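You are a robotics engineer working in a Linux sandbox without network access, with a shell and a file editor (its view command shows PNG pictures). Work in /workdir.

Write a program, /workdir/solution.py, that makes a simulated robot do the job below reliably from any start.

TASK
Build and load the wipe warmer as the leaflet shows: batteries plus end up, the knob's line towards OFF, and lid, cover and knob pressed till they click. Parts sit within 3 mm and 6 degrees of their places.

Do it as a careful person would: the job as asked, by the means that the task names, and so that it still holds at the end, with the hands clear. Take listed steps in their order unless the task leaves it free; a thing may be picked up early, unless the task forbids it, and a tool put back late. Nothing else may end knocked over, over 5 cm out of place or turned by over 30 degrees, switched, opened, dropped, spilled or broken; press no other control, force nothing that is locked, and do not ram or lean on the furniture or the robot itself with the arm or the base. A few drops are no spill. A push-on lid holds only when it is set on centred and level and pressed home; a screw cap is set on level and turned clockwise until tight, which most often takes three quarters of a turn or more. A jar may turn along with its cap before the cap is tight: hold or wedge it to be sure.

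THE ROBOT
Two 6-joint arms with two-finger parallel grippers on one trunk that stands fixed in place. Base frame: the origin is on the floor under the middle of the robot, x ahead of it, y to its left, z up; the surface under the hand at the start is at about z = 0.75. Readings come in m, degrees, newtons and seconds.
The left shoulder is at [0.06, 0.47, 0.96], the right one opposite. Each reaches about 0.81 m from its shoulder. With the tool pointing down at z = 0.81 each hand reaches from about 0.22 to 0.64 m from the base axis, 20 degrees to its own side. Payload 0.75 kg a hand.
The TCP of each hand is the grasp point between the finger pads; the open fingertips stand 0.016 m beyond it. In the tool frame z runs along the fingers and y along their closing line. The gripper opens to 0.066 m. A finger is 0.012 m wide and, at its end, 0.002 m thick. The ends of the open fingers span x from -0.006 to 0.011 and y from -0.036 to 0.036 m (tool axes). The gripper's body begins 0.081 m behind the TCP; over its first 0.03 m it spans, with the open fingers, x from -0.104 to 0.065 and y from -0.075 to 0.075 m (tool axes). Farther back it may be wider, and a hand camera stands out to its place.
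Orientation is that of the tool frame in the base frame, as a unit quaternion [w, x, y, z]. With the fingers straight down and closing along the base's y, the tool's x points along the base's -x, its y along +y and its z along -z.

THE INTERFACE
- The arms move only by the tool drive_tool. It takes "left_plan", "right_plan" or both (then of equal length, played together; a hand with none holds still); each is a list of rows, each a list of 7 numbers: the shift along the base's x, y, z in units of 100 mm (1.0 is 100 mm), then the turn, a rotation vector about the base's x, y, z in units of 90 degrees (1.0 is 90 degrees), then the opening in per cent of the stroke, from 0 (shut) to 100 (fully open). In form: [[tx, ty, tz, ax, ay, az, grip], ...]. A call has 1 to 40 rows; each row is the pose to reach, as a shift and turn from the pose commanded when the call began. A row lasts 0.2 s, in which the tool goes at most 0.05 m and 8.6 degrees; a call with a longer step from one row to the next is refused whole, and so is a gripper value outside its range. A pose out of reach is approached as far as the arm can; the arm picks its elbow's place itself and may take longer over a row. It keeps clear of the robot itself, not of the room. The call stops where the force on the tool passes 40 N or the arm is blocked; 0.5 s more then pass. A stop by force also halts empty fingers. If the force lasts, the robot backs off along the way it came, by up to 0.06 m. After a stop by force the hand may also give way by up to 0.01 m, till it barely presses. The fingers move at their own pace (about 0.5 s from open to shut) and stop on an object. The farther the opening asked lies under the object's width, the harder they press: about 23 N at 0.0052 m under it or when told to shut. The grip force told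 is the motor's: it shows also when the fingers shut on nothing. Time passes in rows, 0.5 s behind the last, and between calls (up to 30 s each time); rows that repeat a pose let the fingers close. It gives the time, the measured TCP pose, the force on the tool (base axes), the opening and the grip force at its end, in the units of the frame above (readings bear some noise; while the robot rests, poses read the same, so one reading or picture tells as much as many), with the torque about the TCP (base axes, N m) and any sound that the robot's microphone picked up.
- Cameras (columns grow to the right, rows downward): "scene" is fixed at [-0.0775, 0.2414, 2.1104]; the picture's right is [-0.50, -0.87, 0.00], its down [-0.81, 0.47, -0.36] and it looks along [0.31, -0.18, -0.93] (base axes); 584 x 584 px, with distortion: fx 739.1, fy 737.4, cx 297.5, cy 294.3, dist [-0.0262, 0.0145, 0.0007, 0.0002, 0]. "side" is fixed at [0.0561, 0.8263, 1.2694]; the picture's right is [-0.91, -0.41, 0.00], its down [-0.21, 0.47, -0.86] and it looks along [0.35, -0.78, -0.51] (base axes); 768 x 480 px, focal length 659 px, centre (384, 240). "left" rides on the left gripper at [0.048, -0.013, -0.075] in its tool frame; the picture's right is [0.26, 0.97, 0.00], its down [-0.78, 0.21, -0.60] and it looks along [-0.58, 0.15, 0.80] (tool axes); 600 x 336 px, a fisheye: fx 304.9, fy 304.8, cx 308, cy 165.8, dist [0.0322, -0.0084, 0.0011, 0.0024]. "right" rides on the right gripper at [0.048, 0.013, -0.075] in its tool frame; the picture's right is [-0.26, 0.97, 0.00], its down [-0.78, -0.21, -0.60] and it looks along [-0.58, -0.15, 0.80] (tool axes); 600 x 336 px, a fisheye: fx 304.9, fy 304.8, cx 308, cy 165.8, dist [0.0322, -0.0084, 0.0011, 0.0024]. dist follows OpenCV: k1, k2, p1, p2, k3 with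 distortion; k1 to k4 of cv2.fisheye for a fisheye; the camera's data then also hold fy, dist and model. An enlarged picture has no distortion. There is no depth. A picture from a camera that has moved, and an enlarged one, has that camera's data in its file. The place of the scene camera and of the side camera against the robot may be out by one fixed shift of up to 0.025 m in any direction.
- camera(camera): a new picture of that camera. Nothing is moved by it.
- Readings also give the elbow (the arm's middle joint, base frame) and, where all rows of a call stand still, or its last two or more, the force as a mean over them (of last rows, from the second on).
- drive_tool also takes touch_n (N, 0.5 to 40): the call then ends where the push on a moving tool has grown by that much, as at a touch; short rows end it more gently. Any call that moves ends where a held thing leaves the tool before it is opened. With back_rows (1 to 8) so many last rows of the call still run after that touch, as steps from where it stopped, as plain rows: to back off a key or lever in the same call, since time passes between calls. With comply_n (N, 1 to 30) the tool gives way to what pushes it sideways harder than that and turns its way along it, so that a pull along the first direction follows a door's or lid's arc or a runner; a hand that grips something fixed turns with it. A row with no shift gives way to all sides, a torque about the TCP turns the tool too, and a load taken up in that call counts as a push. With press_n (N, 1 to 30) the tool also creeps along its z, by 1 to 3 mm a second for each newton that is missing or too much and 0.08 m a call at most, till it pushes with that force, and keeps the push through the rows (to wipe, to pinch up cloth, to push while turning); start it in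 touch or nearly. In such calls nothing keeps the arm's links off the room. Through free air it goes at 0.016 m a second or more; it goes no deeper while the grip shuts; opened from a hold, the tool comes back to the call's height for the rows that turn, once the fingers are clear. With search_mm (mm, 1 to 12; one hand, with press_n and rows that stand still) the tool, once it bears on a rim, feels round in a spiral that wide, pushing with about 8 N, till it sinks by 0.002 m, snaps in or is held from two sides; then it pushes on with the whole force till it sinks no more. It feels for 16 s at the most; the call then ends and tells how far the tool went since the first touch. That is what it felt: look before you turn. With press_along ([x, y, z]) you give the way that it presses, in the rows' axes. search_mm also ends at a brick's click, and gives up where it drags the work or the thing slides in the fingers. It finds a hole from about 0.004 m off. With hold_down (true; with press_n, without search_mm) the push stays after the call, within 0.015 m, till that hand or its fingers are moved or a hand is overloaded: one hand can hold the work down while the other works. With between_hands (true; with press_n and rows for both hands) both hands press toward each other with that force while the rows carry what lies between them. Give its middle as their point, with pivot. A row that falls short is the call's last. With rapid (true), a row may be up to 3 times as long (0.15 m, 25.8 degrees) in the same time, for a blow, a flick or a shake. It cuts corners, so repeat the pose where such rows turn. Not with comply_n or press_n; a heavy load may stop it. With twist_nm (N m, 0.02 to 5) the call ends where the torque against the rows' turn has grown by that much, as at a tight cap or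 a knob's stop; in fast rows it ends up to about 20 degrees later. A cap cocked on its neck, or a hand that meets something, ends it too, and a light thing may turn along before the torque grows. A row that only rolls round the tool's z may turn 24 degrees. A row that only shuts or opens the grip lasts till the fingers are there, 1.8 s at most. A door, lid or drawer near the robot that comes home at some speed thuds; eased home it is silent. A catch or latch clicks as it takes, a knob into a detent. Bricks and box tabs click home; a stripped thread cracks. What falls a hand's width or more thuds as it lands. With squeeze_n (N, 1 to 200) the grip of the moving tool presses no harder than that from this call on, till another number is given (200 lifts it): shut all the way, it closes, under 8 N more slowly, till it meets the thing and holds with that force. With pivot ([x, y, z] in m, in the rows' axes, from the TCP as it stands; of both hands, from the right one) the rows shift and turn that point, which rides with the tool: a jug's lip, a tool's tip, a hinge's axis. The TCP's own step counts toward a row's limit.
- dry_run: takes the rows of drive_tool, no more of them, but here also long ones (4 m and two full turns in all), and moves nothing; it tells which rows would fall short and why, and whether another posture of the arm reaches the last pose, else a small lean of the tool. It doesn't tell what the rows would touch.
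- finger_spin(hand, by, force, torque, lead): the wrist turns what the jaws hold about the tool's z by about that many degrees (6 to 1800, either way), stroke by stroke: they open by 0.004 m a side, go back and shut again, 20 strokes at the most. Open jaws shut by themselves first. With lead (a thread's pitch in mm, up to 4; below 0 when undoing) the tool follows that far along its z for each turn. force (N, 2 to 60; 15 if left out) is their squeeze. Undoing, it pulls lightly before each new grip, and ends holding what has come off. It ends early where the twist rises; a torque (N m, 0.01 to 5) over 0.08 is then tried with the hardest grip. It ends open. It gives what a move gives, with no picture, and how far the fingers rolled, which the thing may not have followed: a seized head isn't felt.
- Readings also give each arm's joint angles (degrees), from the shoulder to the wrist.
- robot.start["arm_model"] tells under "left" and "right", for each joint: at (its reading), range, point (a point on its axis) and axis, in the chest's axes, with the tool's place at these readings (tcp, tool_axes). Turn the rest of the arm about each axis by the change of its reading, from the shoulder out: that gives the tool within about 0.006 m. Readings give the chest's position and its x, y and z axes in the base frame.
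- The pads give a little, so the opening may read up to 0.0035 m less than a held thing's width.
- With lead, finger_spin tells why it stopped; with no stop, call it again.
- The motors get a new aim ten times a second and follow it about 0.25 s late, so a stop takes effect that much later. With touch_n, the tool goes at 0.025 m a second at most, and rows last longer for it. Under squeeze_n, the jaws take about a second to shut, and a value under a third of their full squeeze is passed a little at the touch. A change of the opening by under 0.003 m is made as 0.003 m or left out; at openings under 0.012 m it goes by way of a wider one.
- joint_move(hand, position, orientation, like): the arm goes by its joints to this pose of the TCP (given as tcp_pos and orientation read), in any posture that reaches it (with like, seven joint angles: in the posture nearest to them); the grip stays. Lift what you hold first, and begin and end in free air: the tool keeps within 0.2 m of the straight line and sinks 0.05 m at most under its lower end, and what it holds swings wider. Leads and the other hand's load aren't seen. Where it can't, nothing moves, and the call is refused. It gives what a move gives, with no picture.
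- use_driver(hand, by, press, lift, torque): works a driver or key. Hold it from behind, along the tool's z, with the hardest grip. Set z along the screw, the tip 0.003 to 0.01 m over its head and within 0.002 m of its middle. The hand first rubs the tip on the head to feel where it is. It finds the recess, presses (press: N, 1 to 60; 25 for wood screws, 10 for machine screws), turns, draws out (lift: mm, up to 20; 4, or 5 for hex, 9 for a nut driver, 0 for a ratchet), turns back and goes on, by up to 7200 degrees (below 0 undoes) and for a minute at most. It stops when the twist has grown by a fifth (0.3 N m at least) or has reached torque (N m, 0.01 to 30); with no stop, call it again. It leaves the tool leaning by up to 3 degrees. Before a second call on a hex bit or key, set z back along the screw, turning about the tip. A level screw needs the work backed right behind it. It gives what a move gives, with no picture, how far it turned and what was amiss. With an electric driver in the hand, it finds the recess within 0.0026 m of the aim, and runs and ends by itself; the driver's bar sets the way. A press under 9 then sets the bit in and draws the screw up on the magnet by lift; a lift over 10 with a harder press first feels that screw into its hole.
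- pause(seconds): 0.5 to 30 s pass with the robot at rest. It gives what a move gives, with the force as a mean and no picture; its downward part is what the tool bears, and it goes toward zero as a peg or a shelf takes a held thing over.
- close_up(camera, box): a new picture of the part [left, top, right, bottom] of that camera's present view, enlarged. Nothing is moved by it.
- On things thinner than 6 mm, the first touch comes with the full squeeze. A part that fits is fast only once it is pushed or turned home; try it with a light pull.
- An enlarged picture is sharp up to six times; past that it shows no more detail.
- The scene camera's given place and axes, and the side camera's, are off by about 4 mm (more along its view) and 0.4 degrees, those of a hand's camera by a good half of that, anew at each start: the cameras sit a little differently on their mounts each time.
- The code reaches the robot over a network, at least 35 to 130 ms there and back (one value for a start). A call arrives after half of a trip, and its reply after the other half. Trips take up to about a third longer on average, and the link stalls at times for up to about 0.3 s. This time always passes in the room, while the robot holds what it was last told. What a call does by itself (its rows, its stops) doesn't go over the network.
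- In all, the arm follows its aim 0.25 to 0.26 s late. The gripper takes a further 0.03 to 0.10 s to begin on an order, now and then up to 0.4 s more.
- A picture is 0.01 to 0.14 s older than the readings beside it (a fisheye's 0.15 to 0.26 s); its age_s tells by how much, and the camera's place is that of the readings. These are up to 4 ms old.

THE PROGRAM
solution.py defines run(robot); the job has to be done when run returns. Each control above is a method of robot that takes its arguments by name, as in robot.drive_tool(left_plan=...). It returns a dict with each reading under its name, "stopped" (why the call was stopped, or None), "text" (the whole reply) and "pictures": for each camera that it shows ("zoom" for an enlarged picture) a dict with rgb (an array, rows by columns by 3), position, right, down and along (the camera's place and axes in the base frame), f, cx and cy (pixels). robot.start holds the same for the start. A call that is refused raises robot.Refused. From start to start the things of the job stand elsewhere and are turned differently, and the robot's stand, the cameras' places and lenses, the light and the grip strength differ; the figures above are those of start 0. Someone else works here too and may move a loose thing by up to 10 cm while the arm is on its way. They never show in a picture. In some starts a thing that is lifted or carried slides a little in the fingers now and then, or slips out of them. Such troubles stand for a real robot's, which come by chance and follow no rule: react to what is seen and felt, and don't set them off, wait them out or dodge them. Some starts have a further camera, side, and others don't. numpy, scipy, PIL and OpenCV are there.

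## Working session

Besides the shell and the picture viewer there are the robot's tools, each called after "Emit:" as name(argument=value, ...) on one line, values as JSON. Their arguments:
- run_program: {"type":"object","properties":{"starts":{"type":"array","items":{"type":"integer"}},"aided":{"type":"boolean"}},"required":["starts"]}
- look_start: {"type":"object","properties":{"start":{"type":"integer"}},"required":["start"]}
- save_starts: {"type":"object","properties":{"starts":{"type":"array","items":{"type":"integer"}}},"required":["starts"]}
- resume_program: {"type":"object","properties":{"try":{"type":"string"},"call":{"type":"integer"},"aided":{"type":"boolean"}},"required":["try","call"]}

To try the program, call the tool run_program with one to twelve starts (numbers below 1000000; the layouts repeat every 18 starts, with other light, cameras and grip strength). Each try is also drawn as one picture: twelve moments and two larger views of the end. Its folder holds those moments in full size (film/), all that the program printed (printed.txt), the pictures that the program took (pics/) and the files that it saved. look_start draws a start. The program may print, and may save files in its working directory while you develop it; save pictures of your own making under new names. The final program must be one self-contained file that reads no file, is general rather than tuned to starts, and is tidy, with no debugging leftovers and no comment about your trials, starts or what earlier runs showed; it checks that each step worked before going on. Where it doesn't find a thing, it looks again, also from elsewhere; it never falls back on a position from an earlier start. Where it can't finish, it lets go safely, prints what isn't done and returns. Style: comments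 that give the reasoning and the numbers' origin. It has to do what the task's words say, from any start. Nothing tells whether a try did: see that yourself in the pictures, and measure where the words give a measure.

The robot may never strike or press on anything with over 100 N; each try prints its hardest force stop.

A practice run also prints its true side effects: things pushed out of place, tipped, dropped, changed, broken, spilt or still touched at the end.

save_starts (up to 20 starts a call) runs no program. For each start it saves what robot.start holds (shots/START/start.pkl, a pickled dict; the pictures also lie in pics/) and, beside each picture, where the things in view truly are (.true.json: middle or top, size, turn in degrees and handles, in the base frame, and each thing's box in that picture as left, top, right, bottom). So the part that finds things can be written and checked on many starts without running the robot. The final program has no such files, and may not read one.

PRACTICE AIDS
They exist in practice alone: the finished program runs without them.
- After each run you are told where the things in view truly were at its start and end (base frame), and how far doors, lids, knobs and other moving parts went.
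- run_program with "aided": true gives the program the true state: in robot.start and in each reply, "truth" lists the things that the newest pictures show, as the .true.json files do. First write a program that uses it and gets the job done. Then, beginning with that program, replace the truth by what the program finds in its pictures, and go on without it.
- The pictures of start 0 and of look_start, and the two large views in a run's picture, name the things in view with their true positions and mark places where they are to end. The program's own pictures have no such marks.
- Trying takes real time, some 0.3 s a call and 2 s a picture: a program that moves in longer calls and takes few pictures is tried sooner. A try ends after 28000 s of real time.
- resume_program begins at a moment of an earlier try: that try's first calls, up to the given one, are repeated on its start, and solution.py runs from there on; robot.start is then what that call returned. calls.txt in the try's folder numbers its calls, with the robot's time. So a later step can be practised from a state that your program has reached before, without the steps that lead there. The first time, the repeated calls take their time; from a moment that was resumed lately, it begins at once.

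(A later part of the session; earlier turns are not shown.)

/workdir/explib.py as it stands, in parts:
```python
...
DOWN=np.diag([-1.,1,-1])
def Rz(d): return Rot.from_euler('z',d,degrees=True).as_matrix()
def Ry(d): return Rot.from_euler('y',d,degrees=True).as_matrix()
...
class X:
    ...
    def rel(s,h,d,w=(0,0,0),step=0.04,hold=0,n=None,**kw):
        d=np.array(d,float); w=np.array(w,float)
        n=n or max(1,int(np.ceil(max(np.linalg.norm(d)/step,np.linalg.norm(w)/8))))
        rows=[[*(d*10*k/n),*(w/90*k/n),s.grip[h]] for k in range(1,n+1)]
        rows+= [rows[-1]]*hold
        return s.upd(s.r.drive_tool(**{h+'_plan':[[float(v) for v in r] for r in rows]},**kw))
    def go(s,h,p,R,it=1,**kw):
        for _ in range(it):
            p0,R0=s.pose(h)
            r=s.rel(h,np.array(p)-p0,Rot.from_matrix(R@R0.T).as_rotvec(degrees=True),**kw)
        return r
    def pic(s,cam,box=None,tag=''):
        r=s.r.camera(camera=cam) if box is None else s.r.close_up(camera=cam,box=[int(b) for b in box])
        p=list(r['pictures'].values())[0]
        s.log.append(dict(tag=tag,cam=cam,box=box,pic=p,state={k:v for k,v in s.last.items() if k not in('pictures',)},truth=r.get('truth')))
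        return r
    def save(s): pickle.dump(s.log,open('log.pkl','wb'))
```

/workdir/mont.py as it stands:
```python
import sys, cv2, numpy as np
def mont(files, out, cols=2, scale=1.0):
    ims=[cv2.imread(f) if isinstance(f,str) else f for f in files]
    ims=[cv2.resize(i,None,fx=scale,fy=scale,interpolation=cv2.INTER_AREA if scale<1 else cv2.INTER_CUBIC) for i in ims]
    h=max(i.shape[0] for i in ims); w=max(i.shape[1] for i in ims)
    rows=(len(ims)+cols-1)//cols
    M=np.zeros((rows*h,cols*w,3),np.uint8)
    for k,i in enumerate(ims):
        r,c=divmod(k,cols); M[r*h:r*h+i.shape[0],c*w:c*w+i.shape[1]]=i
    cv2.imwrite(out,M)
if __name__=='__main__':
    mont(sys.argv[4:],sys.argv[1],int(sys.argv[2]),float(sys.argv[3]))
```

View /workdir/tmp/a.png

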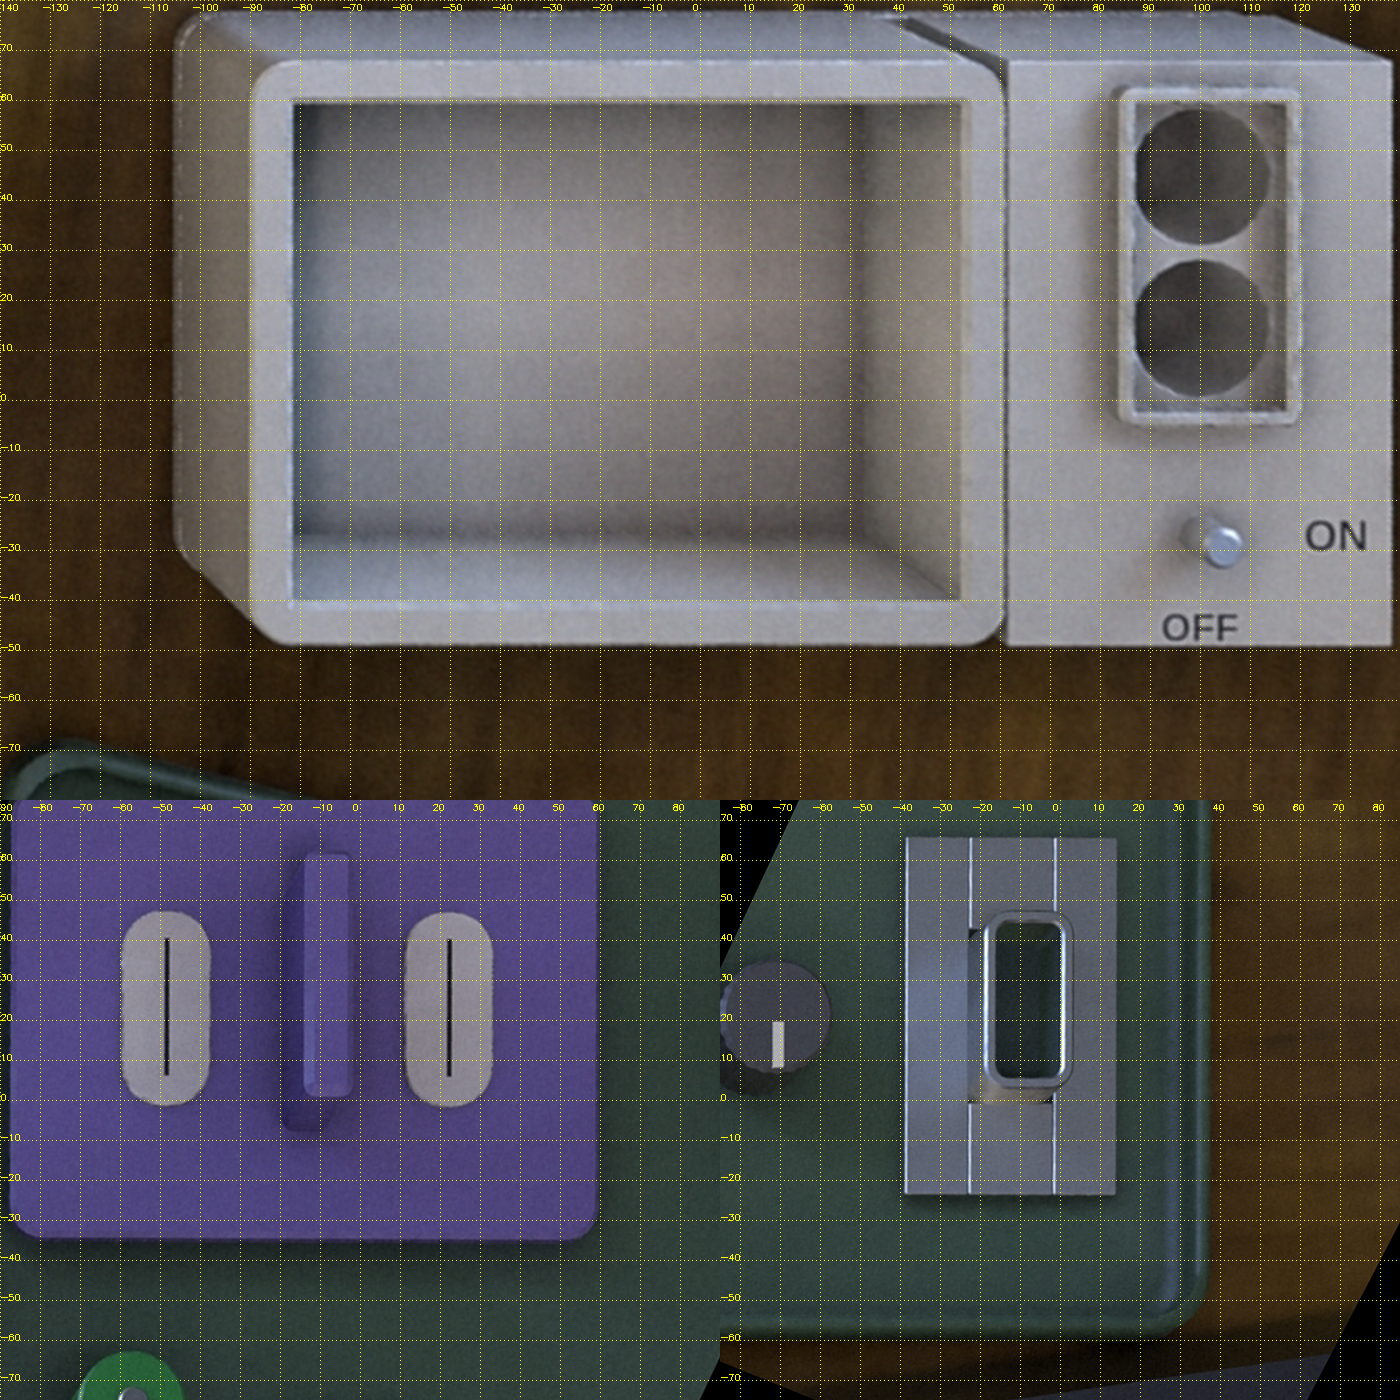

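```bash
cd /workdir; cat explib.py > solution.py; cat >> solution.py <<'EOF'
def run(robot):
    np.set_printoptions(precision=2,suppress=True,linewidth=200)
    x=X(robot)
    T=robot.start['truth']
    park={'left':[0.12,0.70,1.05],'right':[0.12,-0.70,1.05]}
    pr={'left':Rz(60)@DOWN,'right':Rz(-60)@DOWN}
    for h in park:
        x.go(h,[0.32,park[h][1]*0.8,1.05],DOWN); x.go(h,park[h],pr[h])
    r=x.pic('scene',tag='scene')
    x.pic('scene',[0,0,584,584],tag='all')
    for cam in ('scene',):
      c=robot.start['pictures'][cam]
      for t in T:
        if 'size' not in t or not ('tray' in t['name'] or 'housing' in t['name']): continue
        d=np.array(t['centre'])-c['position']; z=d@c['along']
        u=c['cx']+c['f']*(d@c['right'])/z; v=c['cy']+c['f']*(d@c['down'])/z
        s=max(45,0.58*np.linalg.norm(t['size'])*c['f']/z)
        H,W=c['rgb'].shape[:2]
        x.pic(cam,[max(0,u-s),max(0,v-s),min(W,u+s),min(H,v+s)],tag=t['name'])
    rng=np.random.default_rng(1)
    for h in ('left','right'):
        sg=1 if h=='left' else -1
        x.go(h,[0.32,park[h][1]*0.8,1.0],DOWN)
        for t in T:
            if 'size' not in t or not ('tray' in t['name'] or 'housing' in t['name']): continue
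            hous='housing' in t['name']
            if not hous and (t['centre'][1]>0.1)!=(h=='left'): continue
            for k,yaw in enumerate([0,0,0,0,0,0,30,60,100,0,-50,-100,-150,-50] if hous else [0,0,0,50,-50,0]):
                p=np.array(t['centre']); p[2]=0.86+rng.uniform(0,0.1); p[:2]+=rng.uniform(-.05,.05,2)
                x.go(h,p,Rz(yaw*sg)@DOWN,hold=2)
                x.pic(h,[60,0,540,160],tag=t['name'])
                if hous and k==0:
                    for g in (100,80,65,42,20,0,100):
                        x.grip[h]=g; x.rel(h,[0,0,0],hold=2); x.pic(h,[60,0,540,160],tag='finger')
        x.go(h,[0.32,park[h][1]*0.8,1.05],DOWN); x.go(h,park[h],pr[h])
    x.log[0]['arm_model']=robot.start['arm_model']
    x.save()
EOF
```

```text
(no output)
```

Emit:
run_program(starts=[2,5,10], aided=true)

```text
start 2: the program ran to its end; ended at 114 s after 123 calls; force stops 2, the hardest at 40 N; side effects: none; picture: runs/005_start2/film.png
truly, at the start (base frame, m): warmer housing middle [0.458, 0.069, 0.788], turned 38.0 degrees; heater plate middle [0.324, 0.425, 0.767], turned -77.0 degrees; twin tub middle [0.461, 0.456, 0.776], turned -77.0 degrees; wipe stack middle [0.353, 0.296, 0.769], turned -77.0 degrees; press plate middle [0.483, -0.307, 0.761], turned -76.0 degrees; wipe stack middle [0.49, 0.327, 0.769], turned -77.0 degrees; press plate middle [0.619, -0.273, 0.761], turned -76.0 degrees; battery middle [0.403, -0.134, 0.779], turned -76.0 degrees; battery middle [0.466, -0.118, 0.779], turned -76.0 degrees; warmer lid middle [0.587, -0.141, 0.77], turned -76.0 degrees; battery cover middle [0.447, -0.186, 0.764], turned -76.0 degrees; heat knob middle [0.463, -0.248, 0.763], turned -76.0 degrees; parts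 tray middle [0.404, 0.392, 0.757], turned -77.0 degrees; parts tray middle [0.529, -0.205, 0.757], turned -76.0 degrees; wipe warmer leaflet middle [0.713, 0.154, 0.883], turned -77.0 degrees
truly, at the end (base frame, m): warmer housing middle [0.458, 0.069, 0.788], turned 38.0 degrees; heater plate middle [0.324, 0.425, 0.767], turned -77.0 degrees; twin tub middle [0.461, 0.456, 0.776], turned -77.0 degrees; wipe stack middle [0.353, 0.296, 0.769], turned -77.0 degrees; press plate middle [0.483, -0.307, 0.761], turned -76.0 degrees; wipe stack middle [0.49, 0.327, 0.769], turned -77.0 degrees; press plate middle [0.619, -0.273, 0.761], turned -76.0 degrees; battery middle [0.403, -0.134, 0.779], turned -76.0 degrees; battery middle [0.466, -0.118, 0.779], turned -76.0 degrees; warmer lid middle [0.587, -0.141, 0.77], turned -76.0 degrees; battery cover middle [0.447, -0.186, 0.764], turned -76.0 degrees; heat knob middle [0.463, -0.248, 0.763], turned -76.0 degrees
truly, parts that move: yellow bottle lid turns from 0 (shut) to 150 (open) degrees: -0 at the start, -0 to -0 on the way, -0 at the end; navy bottle lid turns from 0 (shut) to 150 (open) degrees: -0 at the start, -0 to -0 on the way, -0 at the end

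start 5: the program ran to its end; ended at 122 s after 123 calls; force stops 2, the hardest at 41 N; side effects: none; picture: runs/005_start5/film.png
truly, at the start (base frame, m): warmer housing middle [0.482, -0.053, 0.788], turned -69.0 degrees; heater plate middle [0.455, 0.295, 0.767], turned -100.0 degrees; twin tub middle [0.592, 0.271, 0.776], turned -100.0 degrees; wipe stack middle [0.432, 0.165, 0.769], turned -100.0 degrees; press plate middle [0.328, -0.411, 0.761], turned -100.0 degrees; wipe stack middle [0.57, 0.141, 0.769], turned -100.0 degrees; press plate middle [0.466, -0.434, 0.761], turned -100.0 degrees; battery middle [0.325, -0.22, 0.779], turned -100.0 degrees; battery middle [0.389, -0.231, 0.779], turned -100.0 degrees; warmer lid middle [0.491, -0.301, 0.77], turned -100.0 degrees; battery cover middle [0.344, -0.286, 0.764], turned -100.0 degrees; heat knob middle [0.334, -0.348, 0.763], turned -100.0 degrees; parts tray middle [0.412, -0.336, 0.757], turned -100.0 degrees; parts tray middle [0.515, 0.234, 0.757], turned -100.0 degrees; navy bottle lid middle [0.787, -0.488, 0.922], turned to -0.0 degrees (shut 0.0, open 150.0); wet wipe middle [0.685, -0.39, 0.759], its own corners [[0.7, -0.373, 0.756], [0.738, -0.357, 0.753], [0.629, -0.427, 0.772], [0.636, -0.441, 0.75]], 27% lying open
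truly, at the end (base frame, m): warmer housing middle [0.482, -0.053, 0.788], turned -69.0 degrees; heater plate middle [0.455, 0.295, 0.767], turned -100.0 degrees; twin tub middle [0.592, 0.271, 0.776], turned -100.0 degrees; wipe stack middle [0.432, 0.165, 0.769], turned -100.0 degrees; press plate middle [0.328, -0.411, 0.761], turned -100.0 degrees; wipe stack middle [0.57, 0.141, 0.769], turned -100.0 degrees; press plate middle [0.466, -0.434, 0.761], turned -100.0 degrees; battery middle [0.325, -0.22, 0.779], turned -100.0 degrees; battery middle [0.389, -0.231, 0.779], turned -100.0 degrees; warmer lid middle [0.491, -0.301, 0.77], turned -100.0 degrees; battery cover middle [0.344, -0.286, 0.764], turned -100.0 degrees; heat knob middle [0.334, -0.348, 0.763], turned -100.0 degrees
truly, parts that move: navy bottle lid turns from 0 (shut) to 150 (open) degrees: -0 at the start, -0 to -0 on the way, -0 at the end; yellow bottle lid turns from 0 (shut) to 150 (open) degrees: -0 at the start, -0 to -0 on the way, -0 at the end

start 10: the program ran to its end; ended at 114 s after 123 calls; force stops 0; side effects: none; picture: runs/005_start10/film.png
truly, at the start (base frame, m): warmer housing middle [0.459, 0.107, 0.788], turned -172.0 degrees; heater plate middle [0.362, 0.433, 0.767], turned -82.0 degrees; twin tub middle [0.501, 0.452, 0.776], turned -82.0 degrees; wipe stack middle [0.38, 0.302, 0.769], turned -82.0 degrees; press plate middle [0.458, -0.298, 0.761], turned -82.0 degrees; wipe stack middle [0.518, 0.321, 0.769], turned -82.0 degrees; press plate middle [0.596, -0.278, 0.761], turned -82.0 degrees; battery middle [0.396, -0.117, 0.779], turned -82.0 degrees; battery middle [0.46, -0.108, 0.779], turned -82.0 degrees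; warmer lid middle [0.579, -0.143, 0.77], turned -82.0 degrees; battery cover middle [0.435, -0.174, 0.764], turned -82.0 degrees; heat knob middle [0.444, -0.237, 0.763], turned -82.0 degrees; parts tray middle [0.514, -0.201, 0.757], turned -82.0 degrees; parts tray middle [0.438, 0.393, 0.757], turned -82.0 degrees; wipe warmer leaflet middle [0.726, 0.129, 0.883], turned -82.0 degrees
truly, at the end (base frame, m): warmer housing middle [0.459, 0.107, 0.788], turned -172.0 degrees; heater plate middle [0.362, 0.433, 0.767], turned -82.0 degrees; twin tub middle [0.501, 0.452, 0.776], turned -82.0 degrees; wipe stack middle [0.38, 0.302, 0.769], turned -82.0 degrees; press plate middle [0.458, -0.298, 0.761], turned -82.0 degrees; wipe stack middle [0.518, 0.321, 0.769], turned -82.0 degrees; press plate middle [0.596, -0.278, 0.761], turned -82.0 degrees; battery middle [0.396, -0.117, 0.779], turned -82.0 degrees; battery middle [0.46, -0.108, 0.779], turned -82.0 degrees; warmer lid middle [0.579, -0.143, 0.77], turned -82.0 degrees; battery cover middle [0.435, -0.174, 0.764], turned -82.0 degrees; heat knob middle [0.444, -0.237, 0.763], turned -82.0 degrees
truly, parts that move: yellow bottle lid turns from 0 (shut) to 150 (open) degrees: -0 at the start, -0 to -0 on the way, -0 at the end; navy bottle lid turns from 0 (shut) to 150 (open) degrees: -0 at the start, -0 to -0 on the way, -0 at the end
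```

```bash
cd /workdir; head -c 700 runs/005_start2/calls.txt; echo; grep -n -i "stop" runs/005_start{2,5}/calls.txt | cut -c1-400; python3 - <<'EOF'
import pickle
from mont import mont
ims=[]
for s in (2,5,10):
    L=pickle.load(open(f'runs/005_start{s}/log.pkl','rb'))
    for i,l in enumerate(L):
        if l['state']['stopped']: print(s,i,l['cam'],l['state']['stopped'],l['state'][l['cam']+'_tcp_pos'],l['state'][l['cam']+'_orientation'],l['state'][l['cam']+'_wrist_force'])
    ims.append(L[1]['pic']['rgb'][...,::-1])
F=[l for l in L if l['tag']=='finger']
print([(l['cam'],l['state'][l['cam']+'_grip_width']) for l in F])
ims+=[F[k]['pic']['rgb'][...,::-1] for k in (0,3,5)]
mont(ims,'tmp/a.png',3,0.85)
print({k:v for k,v in F[0]['pic'].items() if k!='rgb'})
EOF
```

```text
1 2.6 s drive_tool
2 4.7 s drive_tool
3 7.5 s drive_tool
4 9.0 s drive_tool
5 9.1 s camera
6 9.2 s close_up
7 9.2 s close_up
8 9.3 s close_up
9 9.3 s close_up
10 11.5 s drive_tool
11 15.0 s drive_tool
12 15.1 s close_up
13 16.2 s drive_tool
14 16.3 s close_up
15 17.6 s drive_tool
16 17.7 s close_up
17 19.2 s drive_tool
18 19.3 s close_up
19 20.7 s drive_tool
20 20.7 s close_up
21 22.1 s drive_tool
22 22.1 s close_up
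23 23.5 s drive_tool
24 23.6 s close_up
25 25.2 s drive_tool
26 25.3 s close_up
27 26.7 s drive_tool
28 26.8 s close_up
29 27.9 s drive_tool
30 28.0 s close_up
31 29.6 s drive_tool
32 29.6 s close_up
33 30.6 s drive_tool
34 30.6 s close_up
35 32.1 s drive_tool
36 32.2 s close_up
Traceback (most recent call last):
  File "<stdin>", line 7, in <module>
KeyError: 'scene_tcp_pos'
```

View /workdir/tmp/a.png

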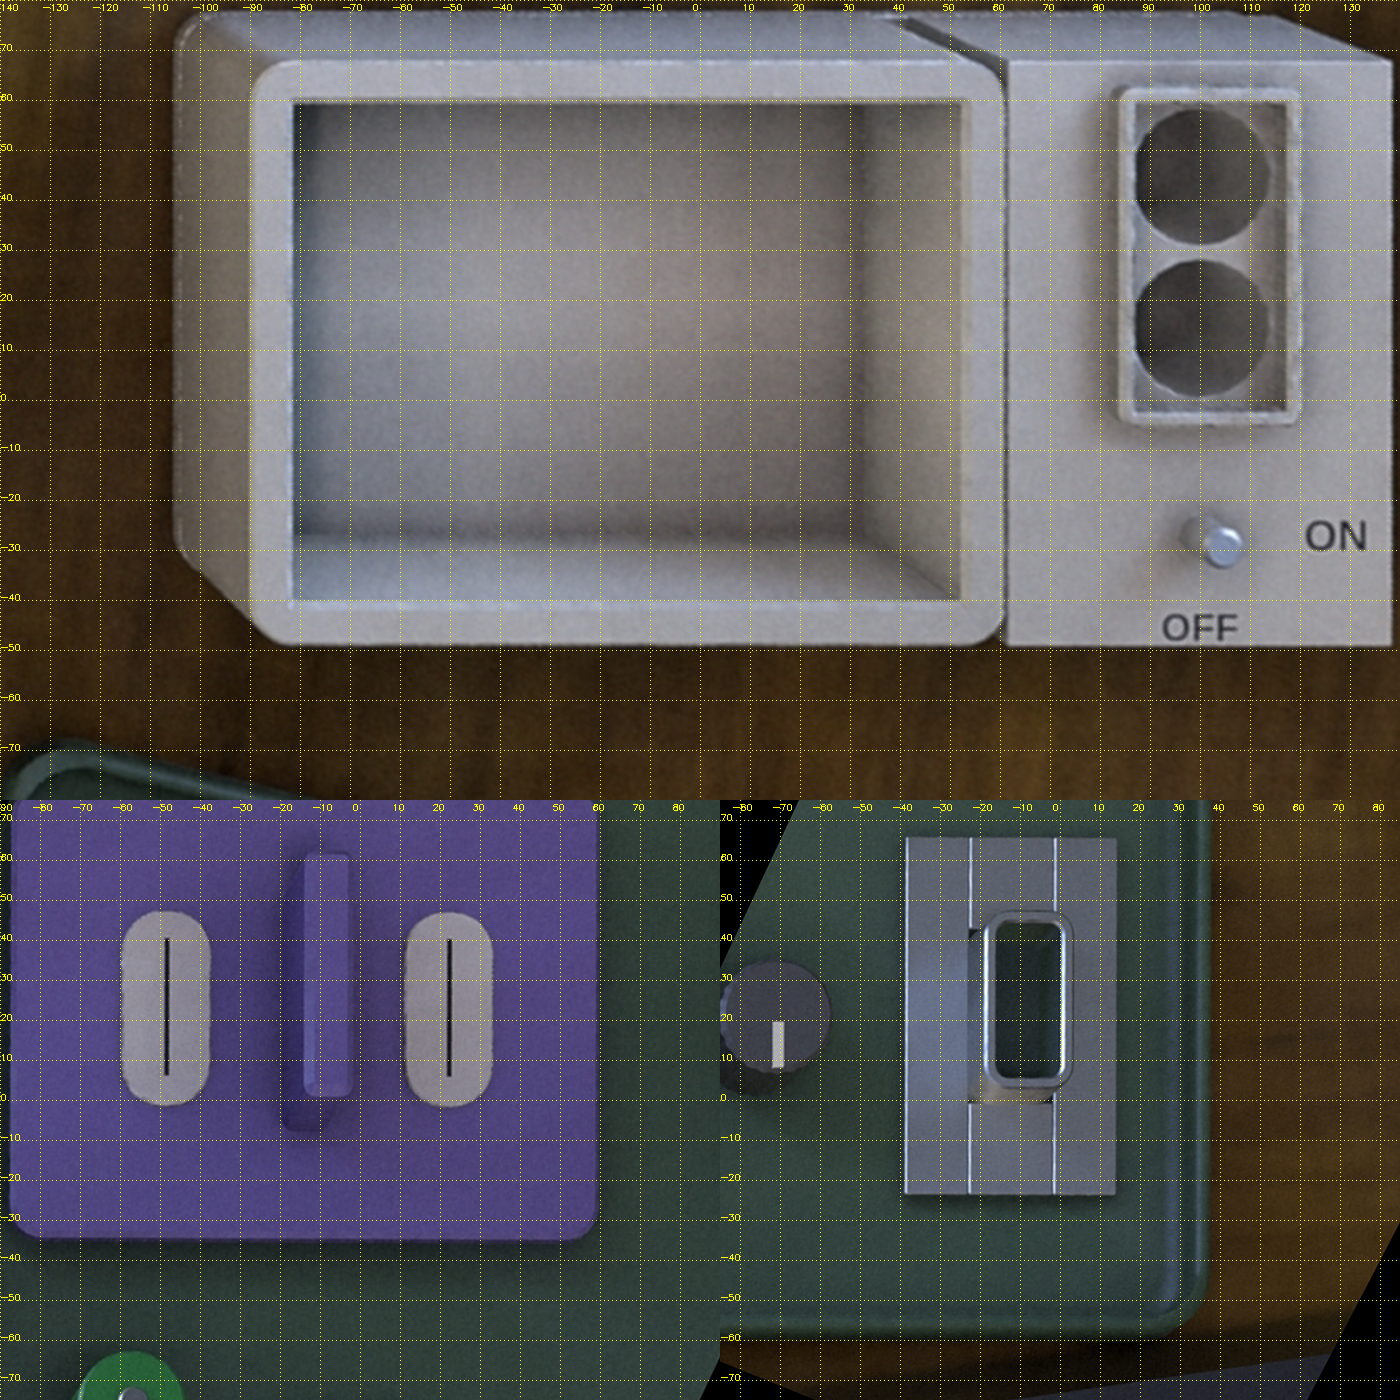

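```bash
cd /workdir; rm tmp/a.png; python3 - <<'EOF'
import pickle
from mont import mont
ims=[]
for s in (2,5,10):
    L=pickle.load(open(f'runs/005_start{s}/log.pkl','rb'))
    for i,l in enumerate(L[:1]):
        if l['state']['stopped']: print(s,i,l['cam'],l['state']['stopped'],[l['state'][h+k] for h in ('left','right') for k in ('_tcp_pos','_wrist_force')])
    ims.append(L[1]['pic']['rgb'][...,::-1])
F=[l for l in L if l['tag']=='finger']
print([(l['cam'],l['state'][l['cam']+'_grip_width']) for l in F])
ims+=[F[k]['pic']['rgb'][...,::-1] for k in (0,3,5)]
mont(ims,'tmp/a.png',3,0.85)
print({k:v for k,v in F[0]['pic'].items() if k!='rgb'})
EOF
```

```text
2 0 scene stopped in row 6 (right hand): the force on the tool passed its limit at 40 N (the readings are from after the stop); the commanded pose is now the measured one [[0.1222, 0.6996, 1.048], [-0.7, -0.5, -0.4], [0.2573, -0.5843, 1.0594], [-4.4, 3.4, 0.0]]
5 0 scene stopped in row 8 (right hand): the force on the tool passed its limit at 41 N (the readings are from after the stop); the commanded pose is now the measured one [[0.1235, 0.6987, 1.0491], [-0.7, 0.8, 1.2], [0.1946, -0.6461, 1.0534], [-0.7, 2.0, -1.1]]
10 0 scene stopped in row 5 (right hand): the arm was blocked (hand on something outside); the commanded pose is now the measured one [[0.1231, 0.6985, 1.0493], [0.4, -0.2, -0.5], [0.2841, -0.5541, 1.0558], [-3.0, 1.1, -2.3]]
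[('left', 0.0661), ('left', 0.0528), ('left', 0.0429), ('left', 0.0281), ('left', 0.0129), ('left', 0.0), ('left', 0.0657), ('right', 0.0661), ('right', 0.0528), ('right', 0.0429), ('right', 0.0281), ('right', 0.0129), ('right', 0.0), ('right', 0.0661)]
{'position': array([0.453 , 0.0763, 0.9828]), 'right': array([-0.2424,  0.9699,  0.0207]), 'down': array([0.7791, 0.1819, 0.5999]), 'along': array([ 0.5781,  0.1616, -0.7998]), 'f': 269.0, 'cx': 315.7, 'cy': 408.0, 'age_s': 0.189}
```

View /workdir/tmp/a.png

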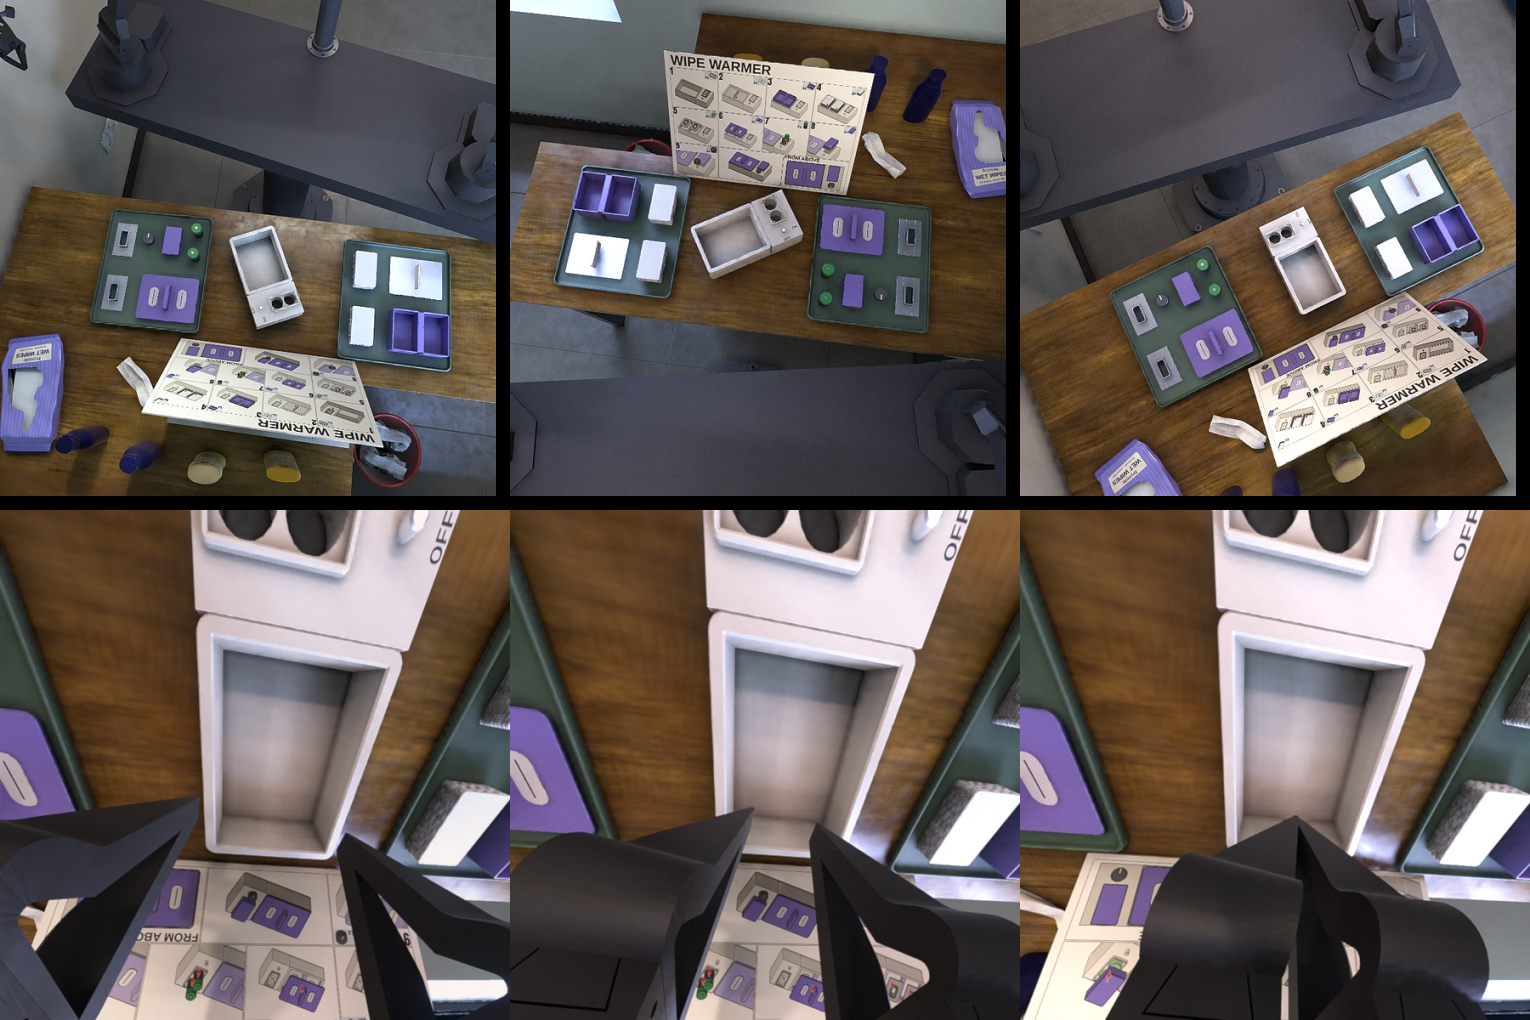

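```bash
cd /workdir
python3 - <<'EOF'
import pickle, cv2, numpy as np
from mont import mont
L=pickle.load(open(f'runs/005_start10/log.pkl','rb'))
ims=[]
for h in ('left','right'):
    F=[l['pic']['rgb'] for l in L if l['cam']==h and l['tag']!='finger']
    m=np.mean(np.array(F,dtype='f4'),0)
    m=(255*(m/255)**0.5).astype('u1')[320:600,:,::-1]
    m=cv2.resize(m,None,fx=2.5,fy=2.5,interpolation=cv2.INTER_CUBIC)
    for g in range(0,600,20):
        m[::5,int((g+.5)*2.5)]=(0,255,255); cv2.putText(m,str(g),(int(g*2.5)-8,10),0,0.35,(0,0,255))
        if g>=320: m[int((g-320+.5)*2.5),::5]=(0,255,255); cv2.putText(m,str(g),(700,int((g-320)*2.5)),0,0.35,(0,0,255))
    ims.append(m)
mont(ims,'tmp/a.png',1,1)
EOF
```

```text
(no output)
```

View /workdir/tmp/a.png

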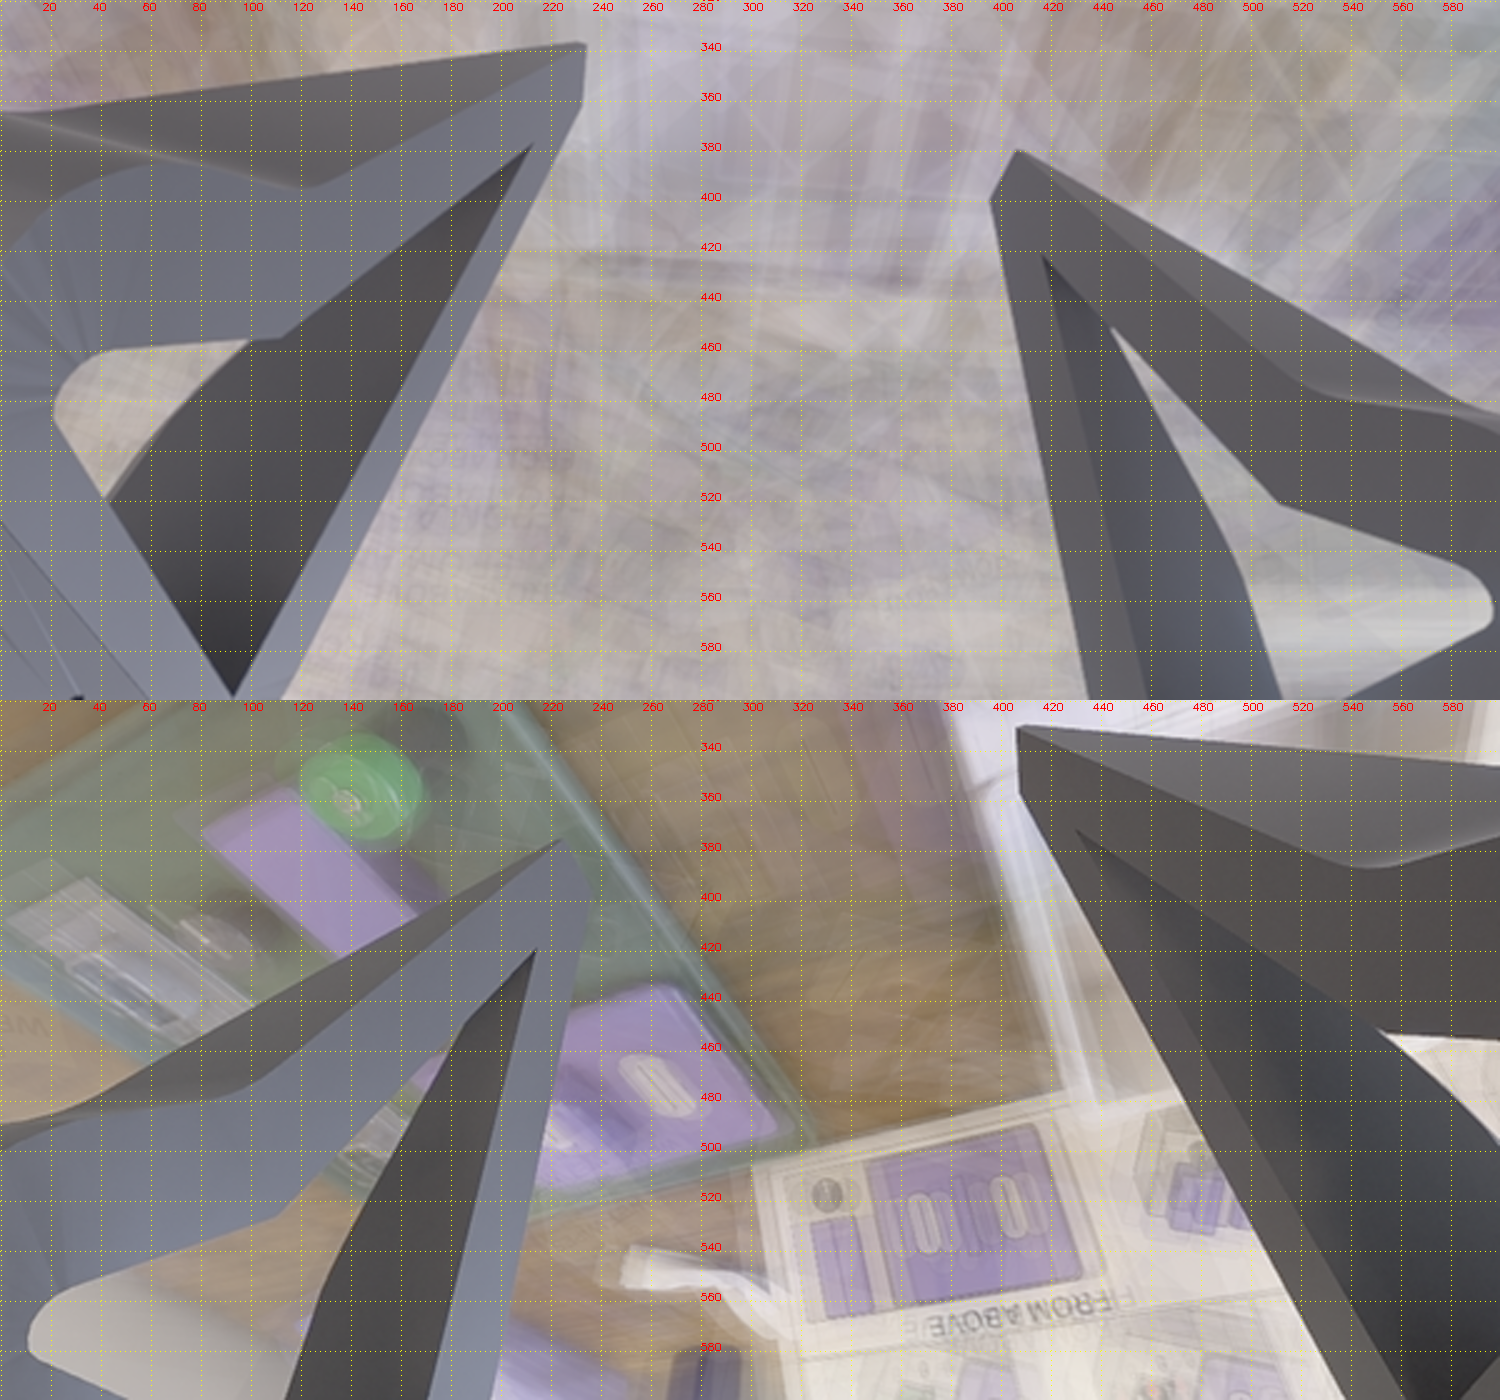

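```bash
cd /workdir; python3 - <<'EOF'
import pickle, numpy as np, json
L=pickle.load(open(f'runs/005_start10/log.pkl','rb'))
n=0
for l in L:
    if l['cam']=='right' and 'hous' in l['tag']:
        s=l['state']; p=np.array(s['right_tcp_pos']); n+=1
        if n in (1,2,3,9,13): print(p, round(np.hypot(p[0]-.06,p[1]+.47),3), s['right_joint angles'])
        if n==1: print([x for x in s['text'].split('\n') if not x.startswith(('left_','right_','chest'))], s['stopped'])
TR={}
for s in range(18):
    T={}
    for c in ('scene','left','right','side'):
        for t in json.load(open(f'shots/{s}/pics/000_{c}.true.json'))['things']:
            if 'yaw' in t: T[(t['name'],tuple(t['centre']))]=t
    TR[s]=list(T.values())
pickle.dump(TR,open('truth18.pkl','wb'))
def need(p,dirs,sh,D=0.597):
    for th in range(0,70):
        for a in dirs:
            w=p+0.2*np.array([np.sin(np.radians(th))*np.cos(a),np.sin(np.radians(th))*np.sin(a),np.cos(np.radians(th))])
            if np.linalg.norm(w-sh)<D: return th
    return 99
S={'L':np.array([.06,.47,.96]),'R':np.array([.06,-.47,.96])}
print('      cavity  stackA  stackB  pressA  pressB  batt    cover   knob  | lidpick tubpick')
for s in range(18):
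    h=[t for t in TR[s] if 'hous' in t['name']][0]; a=np.radians(h['yaw'])
    P=lambda x,y,z:np.array([h['centre'][0]+x*np.cos(a)-y*np.sin(a),h['centre'][1]+x*np.sin(a)+y*np.cos(a),z])
    d2=[a+np.pi/2,a-np.pi/2]; d4=d2+[a,a+np.pi]; dn=np.radians(np.arange(0,360,10))
    out=''
    for p,d in [(P(-.038,0,.865),d2),(P(-.074,0,.86),d2),(P(-.002,0,.86),d2),(P(-.074,0,.85),d4),(P(-.002,0,.85),d4),(P(.075,.035,.88),dn),(P(.075,.02,.86),d2),(P(.075,-.038,.86),dn)]:
        out+=' %2d/%2d  '%(need(p,d,S['L']),need(p,d,S['R']))
    for nm,sh in (('warmer lid','R'),('twin tub','L')):
        t=[t for t in TR[s] if nm in t['name']][0]; b=np.radians(t['yaw'])
        out+='| %2d '%need(np.array(t['centre'][:2]+[.84]),[b+np.pi/2,b-np.pi/2],S[sh])
    print('%2d   '%s,out,h['centre'][:2],h['yaw'])
EOF
```

```text
[0.3964 0.0078 0.8926] 0.584 [55.0, 62.6, 0.0, 18.4, -0.5, 100.7, 55.0]
['t: 75.1', 'right hand out of reach, approached as far as the arm can: row 16 (row 16: the arm is stretched; short by 0.032 m and 0.0 degrees)', "right joints allow a turn about the tool's z of: [120.0, -230.0]", 'stops so far: 1'] None
[0.3959 0.0075 0.8962] 0.584 [55.0, 62.9, 0.0, 17.0, -0.5, 101.7, 55.0]
[0.3965 0.0083 0.8954] 0.585 [55.0, 62.9, 0.0, 17.2, -0.5, 101.3, 55.0]
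[0.3962 0.008  0.8956] 0.584 [55.0, 63.0, 0.0, 16.9, -0.5, 101.6, 57.2]
[0.3977 0.0098 0.8935] 0.587 [55.0, 64.7, 0.0, 13.9, -0.5, 102.6, 53.0]
      cavity  stackA  stackB  pressA  pressB  batt    cover   knob  | lidpick tubpick
 0      0/ 0    0/ 0    0/ 0    0/ 0    0/ 0    0/18    0/20   13/ 3  |  0 |  0  [0.378, 0.006] 6.0
 1     23/ 0   99/ 0    0/ 4   17/ 0    0/ 3    0/11    0/18    0/25  |  0 |  0  [0.411, 0.016] 108.0
 2      0/99    0/11    0/99    0/ 3    0/24    0/52    0/99    8/44  |  9 |  0  [0.458, 0.069] 38.0
 3      0/ 0   16/ 0    0/ 6    3/ 0    0/ 6    0/12    0/19    0/27  |  0 |  0  [0.374, 0.049] 114.0
 4     17/ 0   12/ 0   22/ 0   11/ 0   21/ 0   23/15   32/20   41/ 2  |  0 |  2  [0.44, -0.064] 8.0
 5     99/ 7   12/13   99/ 2    4/13   25/ 2   53/ 5   99/ 0   45/ 0  |  0 |  0  [0.482, -0.053] -69.0
 6     16/99   15/99   18/ 0   14/20   17/ 0   34/ 0   30/ 0   13/ 0  |  0 |  0  [0.458, -0.042] -131.0
 7      0/99    0/ 1    0/99    0/ 0    0/21    0/47    0/99    0/45  |  0 |  0  [0.345, 0.128] 61.0
 8      0/33    0/12    0/99    0/ 7    0/28    0/42    0/99    0/54  |  3 |  0  [0.41, 0.105] 88.0
 9      0/15    0/ 0    0/99    0/ 0    0/13    0/39    0/99    0/34  |  0 |  0  [0.385, 0.075] 48.0
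10      0/99    1/99    0/53    0/99    0/53    0/12    0/19    0/28  |  7 |  0  [0.459, 0.107] -172.0
11     15/99   12/99   18/15   11/23   18/ 2   36/ 0   35/ 0   16/ 0  |  0 |  0  [0.466, -0.035] -122.0
12      0/ 6    0/ 4   11/ 8    0/ 4    5/ 8   22/25   99/21   30/ 4  |  0 |  0  [0.449, 0.006] -25.0
13      0/ 1    0/19    9/ 0    0/10    7/ 0   30/ 0   59/ 0   17/ 0  |  0 |  0  [0.404, -0.032] -94.0
14     32/39   23/99   44/21   22/38   44/17   62/ 5   99/ 1   40/ 0  |  0 |  0  [0.528, -0.046] -98.0
15      0/ 1    0/ 3    0/ 0    0/ 2    0/ 0    8/10   99/ 4   12/ 0  |  0 |  0  [0.374, 0.023] -38.0
16      0/ 3    0/ 3    0/ 3    0/ 2    0/ 2   12/16   99/11   18/ 0  |  0 |  0  [0.402, 0.018] -32.0
17      0/60    0/99    0/38    0/65    0/34    2/17    0/17    0/ 1  |  0 |  0  [0.41, 0.1] -78.0
```

```bash
cd /workdir; cat explib.py > solution.py; cat >> solution.py <<'EOF'
def brief(r,h): print([x for x in r['text'].split('\n') if not x.startswith(('left','right','chest'))], r[h+'_tcp_pos'],r[h+'_wrist_force'],r[h+'_grip_width'],r[h+'_finger_force'])
def run(robot):
    np.set_printoptions(precision=2,suppress=True,linewidth=200)
    x=X(robot)
    T=robot.start['truth']
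    f=lambda n,k=0:[t for t in T if n in t['name']][k]
    r=x.go('left',[0.04,0.24,1.02],Rz(-90)@DOWN);brief(r,'left')
    r=x.go('right',[0.04,-0.24,1.02],Rz(90)@DOWN);brief(r,'right')
    x.pic('scene',[0,0,584,584],tag='all')
    x.go('left',[0.3,0.2,1.02],Rz(-90)@DOWN)
    r=x.go('left',[0.33,0.03,1.0],Rz(-90)@Ry(-60)@DOWN);brief(r,'left')
    h='right'
    x.go(h,[0.3,-0.3,1.0],DOWN)
    for n,z in (('warmer lid',0.785),('cover',0.776),('knob',0.776)):
        t=f(n); p=np.array(t['centre']); R=Rz(t['yaw']+90)@DOWN
        x.go(h,[p[0],p[1],0.86],R,it=2); x.go(h,[p[0],p[1],z+.03],R,it=2); r=x.go(h,[p[0],p[1],z],R,step=0.01);brief(r,h)
        x.pic(h,[60,0,540,160],tag=n)
        x.grip[h]=0; r=x.rel(h,[0,0,0],hold=2);brief(r,h)
        x.rel(h,[0,0,0.05]); x.pic(h,[60,0,540,160],tag=n)
        x.go(h,[0.33,-0.25,0.97],R)
        r=x.go(h,[0.33,-0.07,0.96],Rz(90)@Ry(-90)@DOWN);brief(r,h)
        x.pic('left',[60,0,540,160],tag=n);x.pic('left',[230,20,430,220],tag=n)
        r=x.go(h,[0.33,-0.08,0.96],Rz(20)@Ry(-90)@DOWN);brief(r,h)
        x.pic('left',[60,0,540,160],tag=n)
        x.go(h,[0.33,-0.25,0.97],R)
        x.go(h,[p[0],p[1],0.85],R,it=2);x.go(h,[p[0],p[1],z+.002],R,step=0.01)
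        x.grip[h]=100; r=x.rel(h,[0,0,0],hold=2); x.rel(h,[0,0,0.1])
    x.go(h,[0.25,-0.3,1.0],DOWN)
    h='left'
    t=f('housing'); a=t['yaw']; p=np.array(t['centre'])+Rz(a)@[0.0,0.054,0]; R=Rz(a)@DOWN
    x.go(h,[p[0],p[1],0.95],R);x.go(h,[p[0],p[1],0.86],R,it=2); r=x.go(h,[p[0],p[1],0.80],R,step=0.01);brief(r,h)
    x.grip[h]=0; r=x.rel(h,[0,0,0],hold=2);brief(r,h)
    for k in range(4):
        r=x.rel(h,[0.012,0.02,0],[0,0,-12],n=6);brief(r,h); print([(t['centre'],t['yaw'],t['tilt']) for t in r['truth'] if 'hous' in t['name']])
    for k in range(4):
        r=x.rel(h,[0,0,0.008],n=3);brief(r,h); print([(t['centre'],t['yaw'],t['tilt']) for t in r['truth'] if 'hous' in t['name']])
    r=x.rel(h,[0,0,-0.01],n=3);brief(r,h)
    r=x.rel(h,[0,0,-0.022],n=5);brief(r,h)
    x.grip[h]=100; r=x.rel(h,[0,0,0],hold=2); x.rel(h,[0,0,0.1])
    x.save()
EOF
```

```text
(no output)
```

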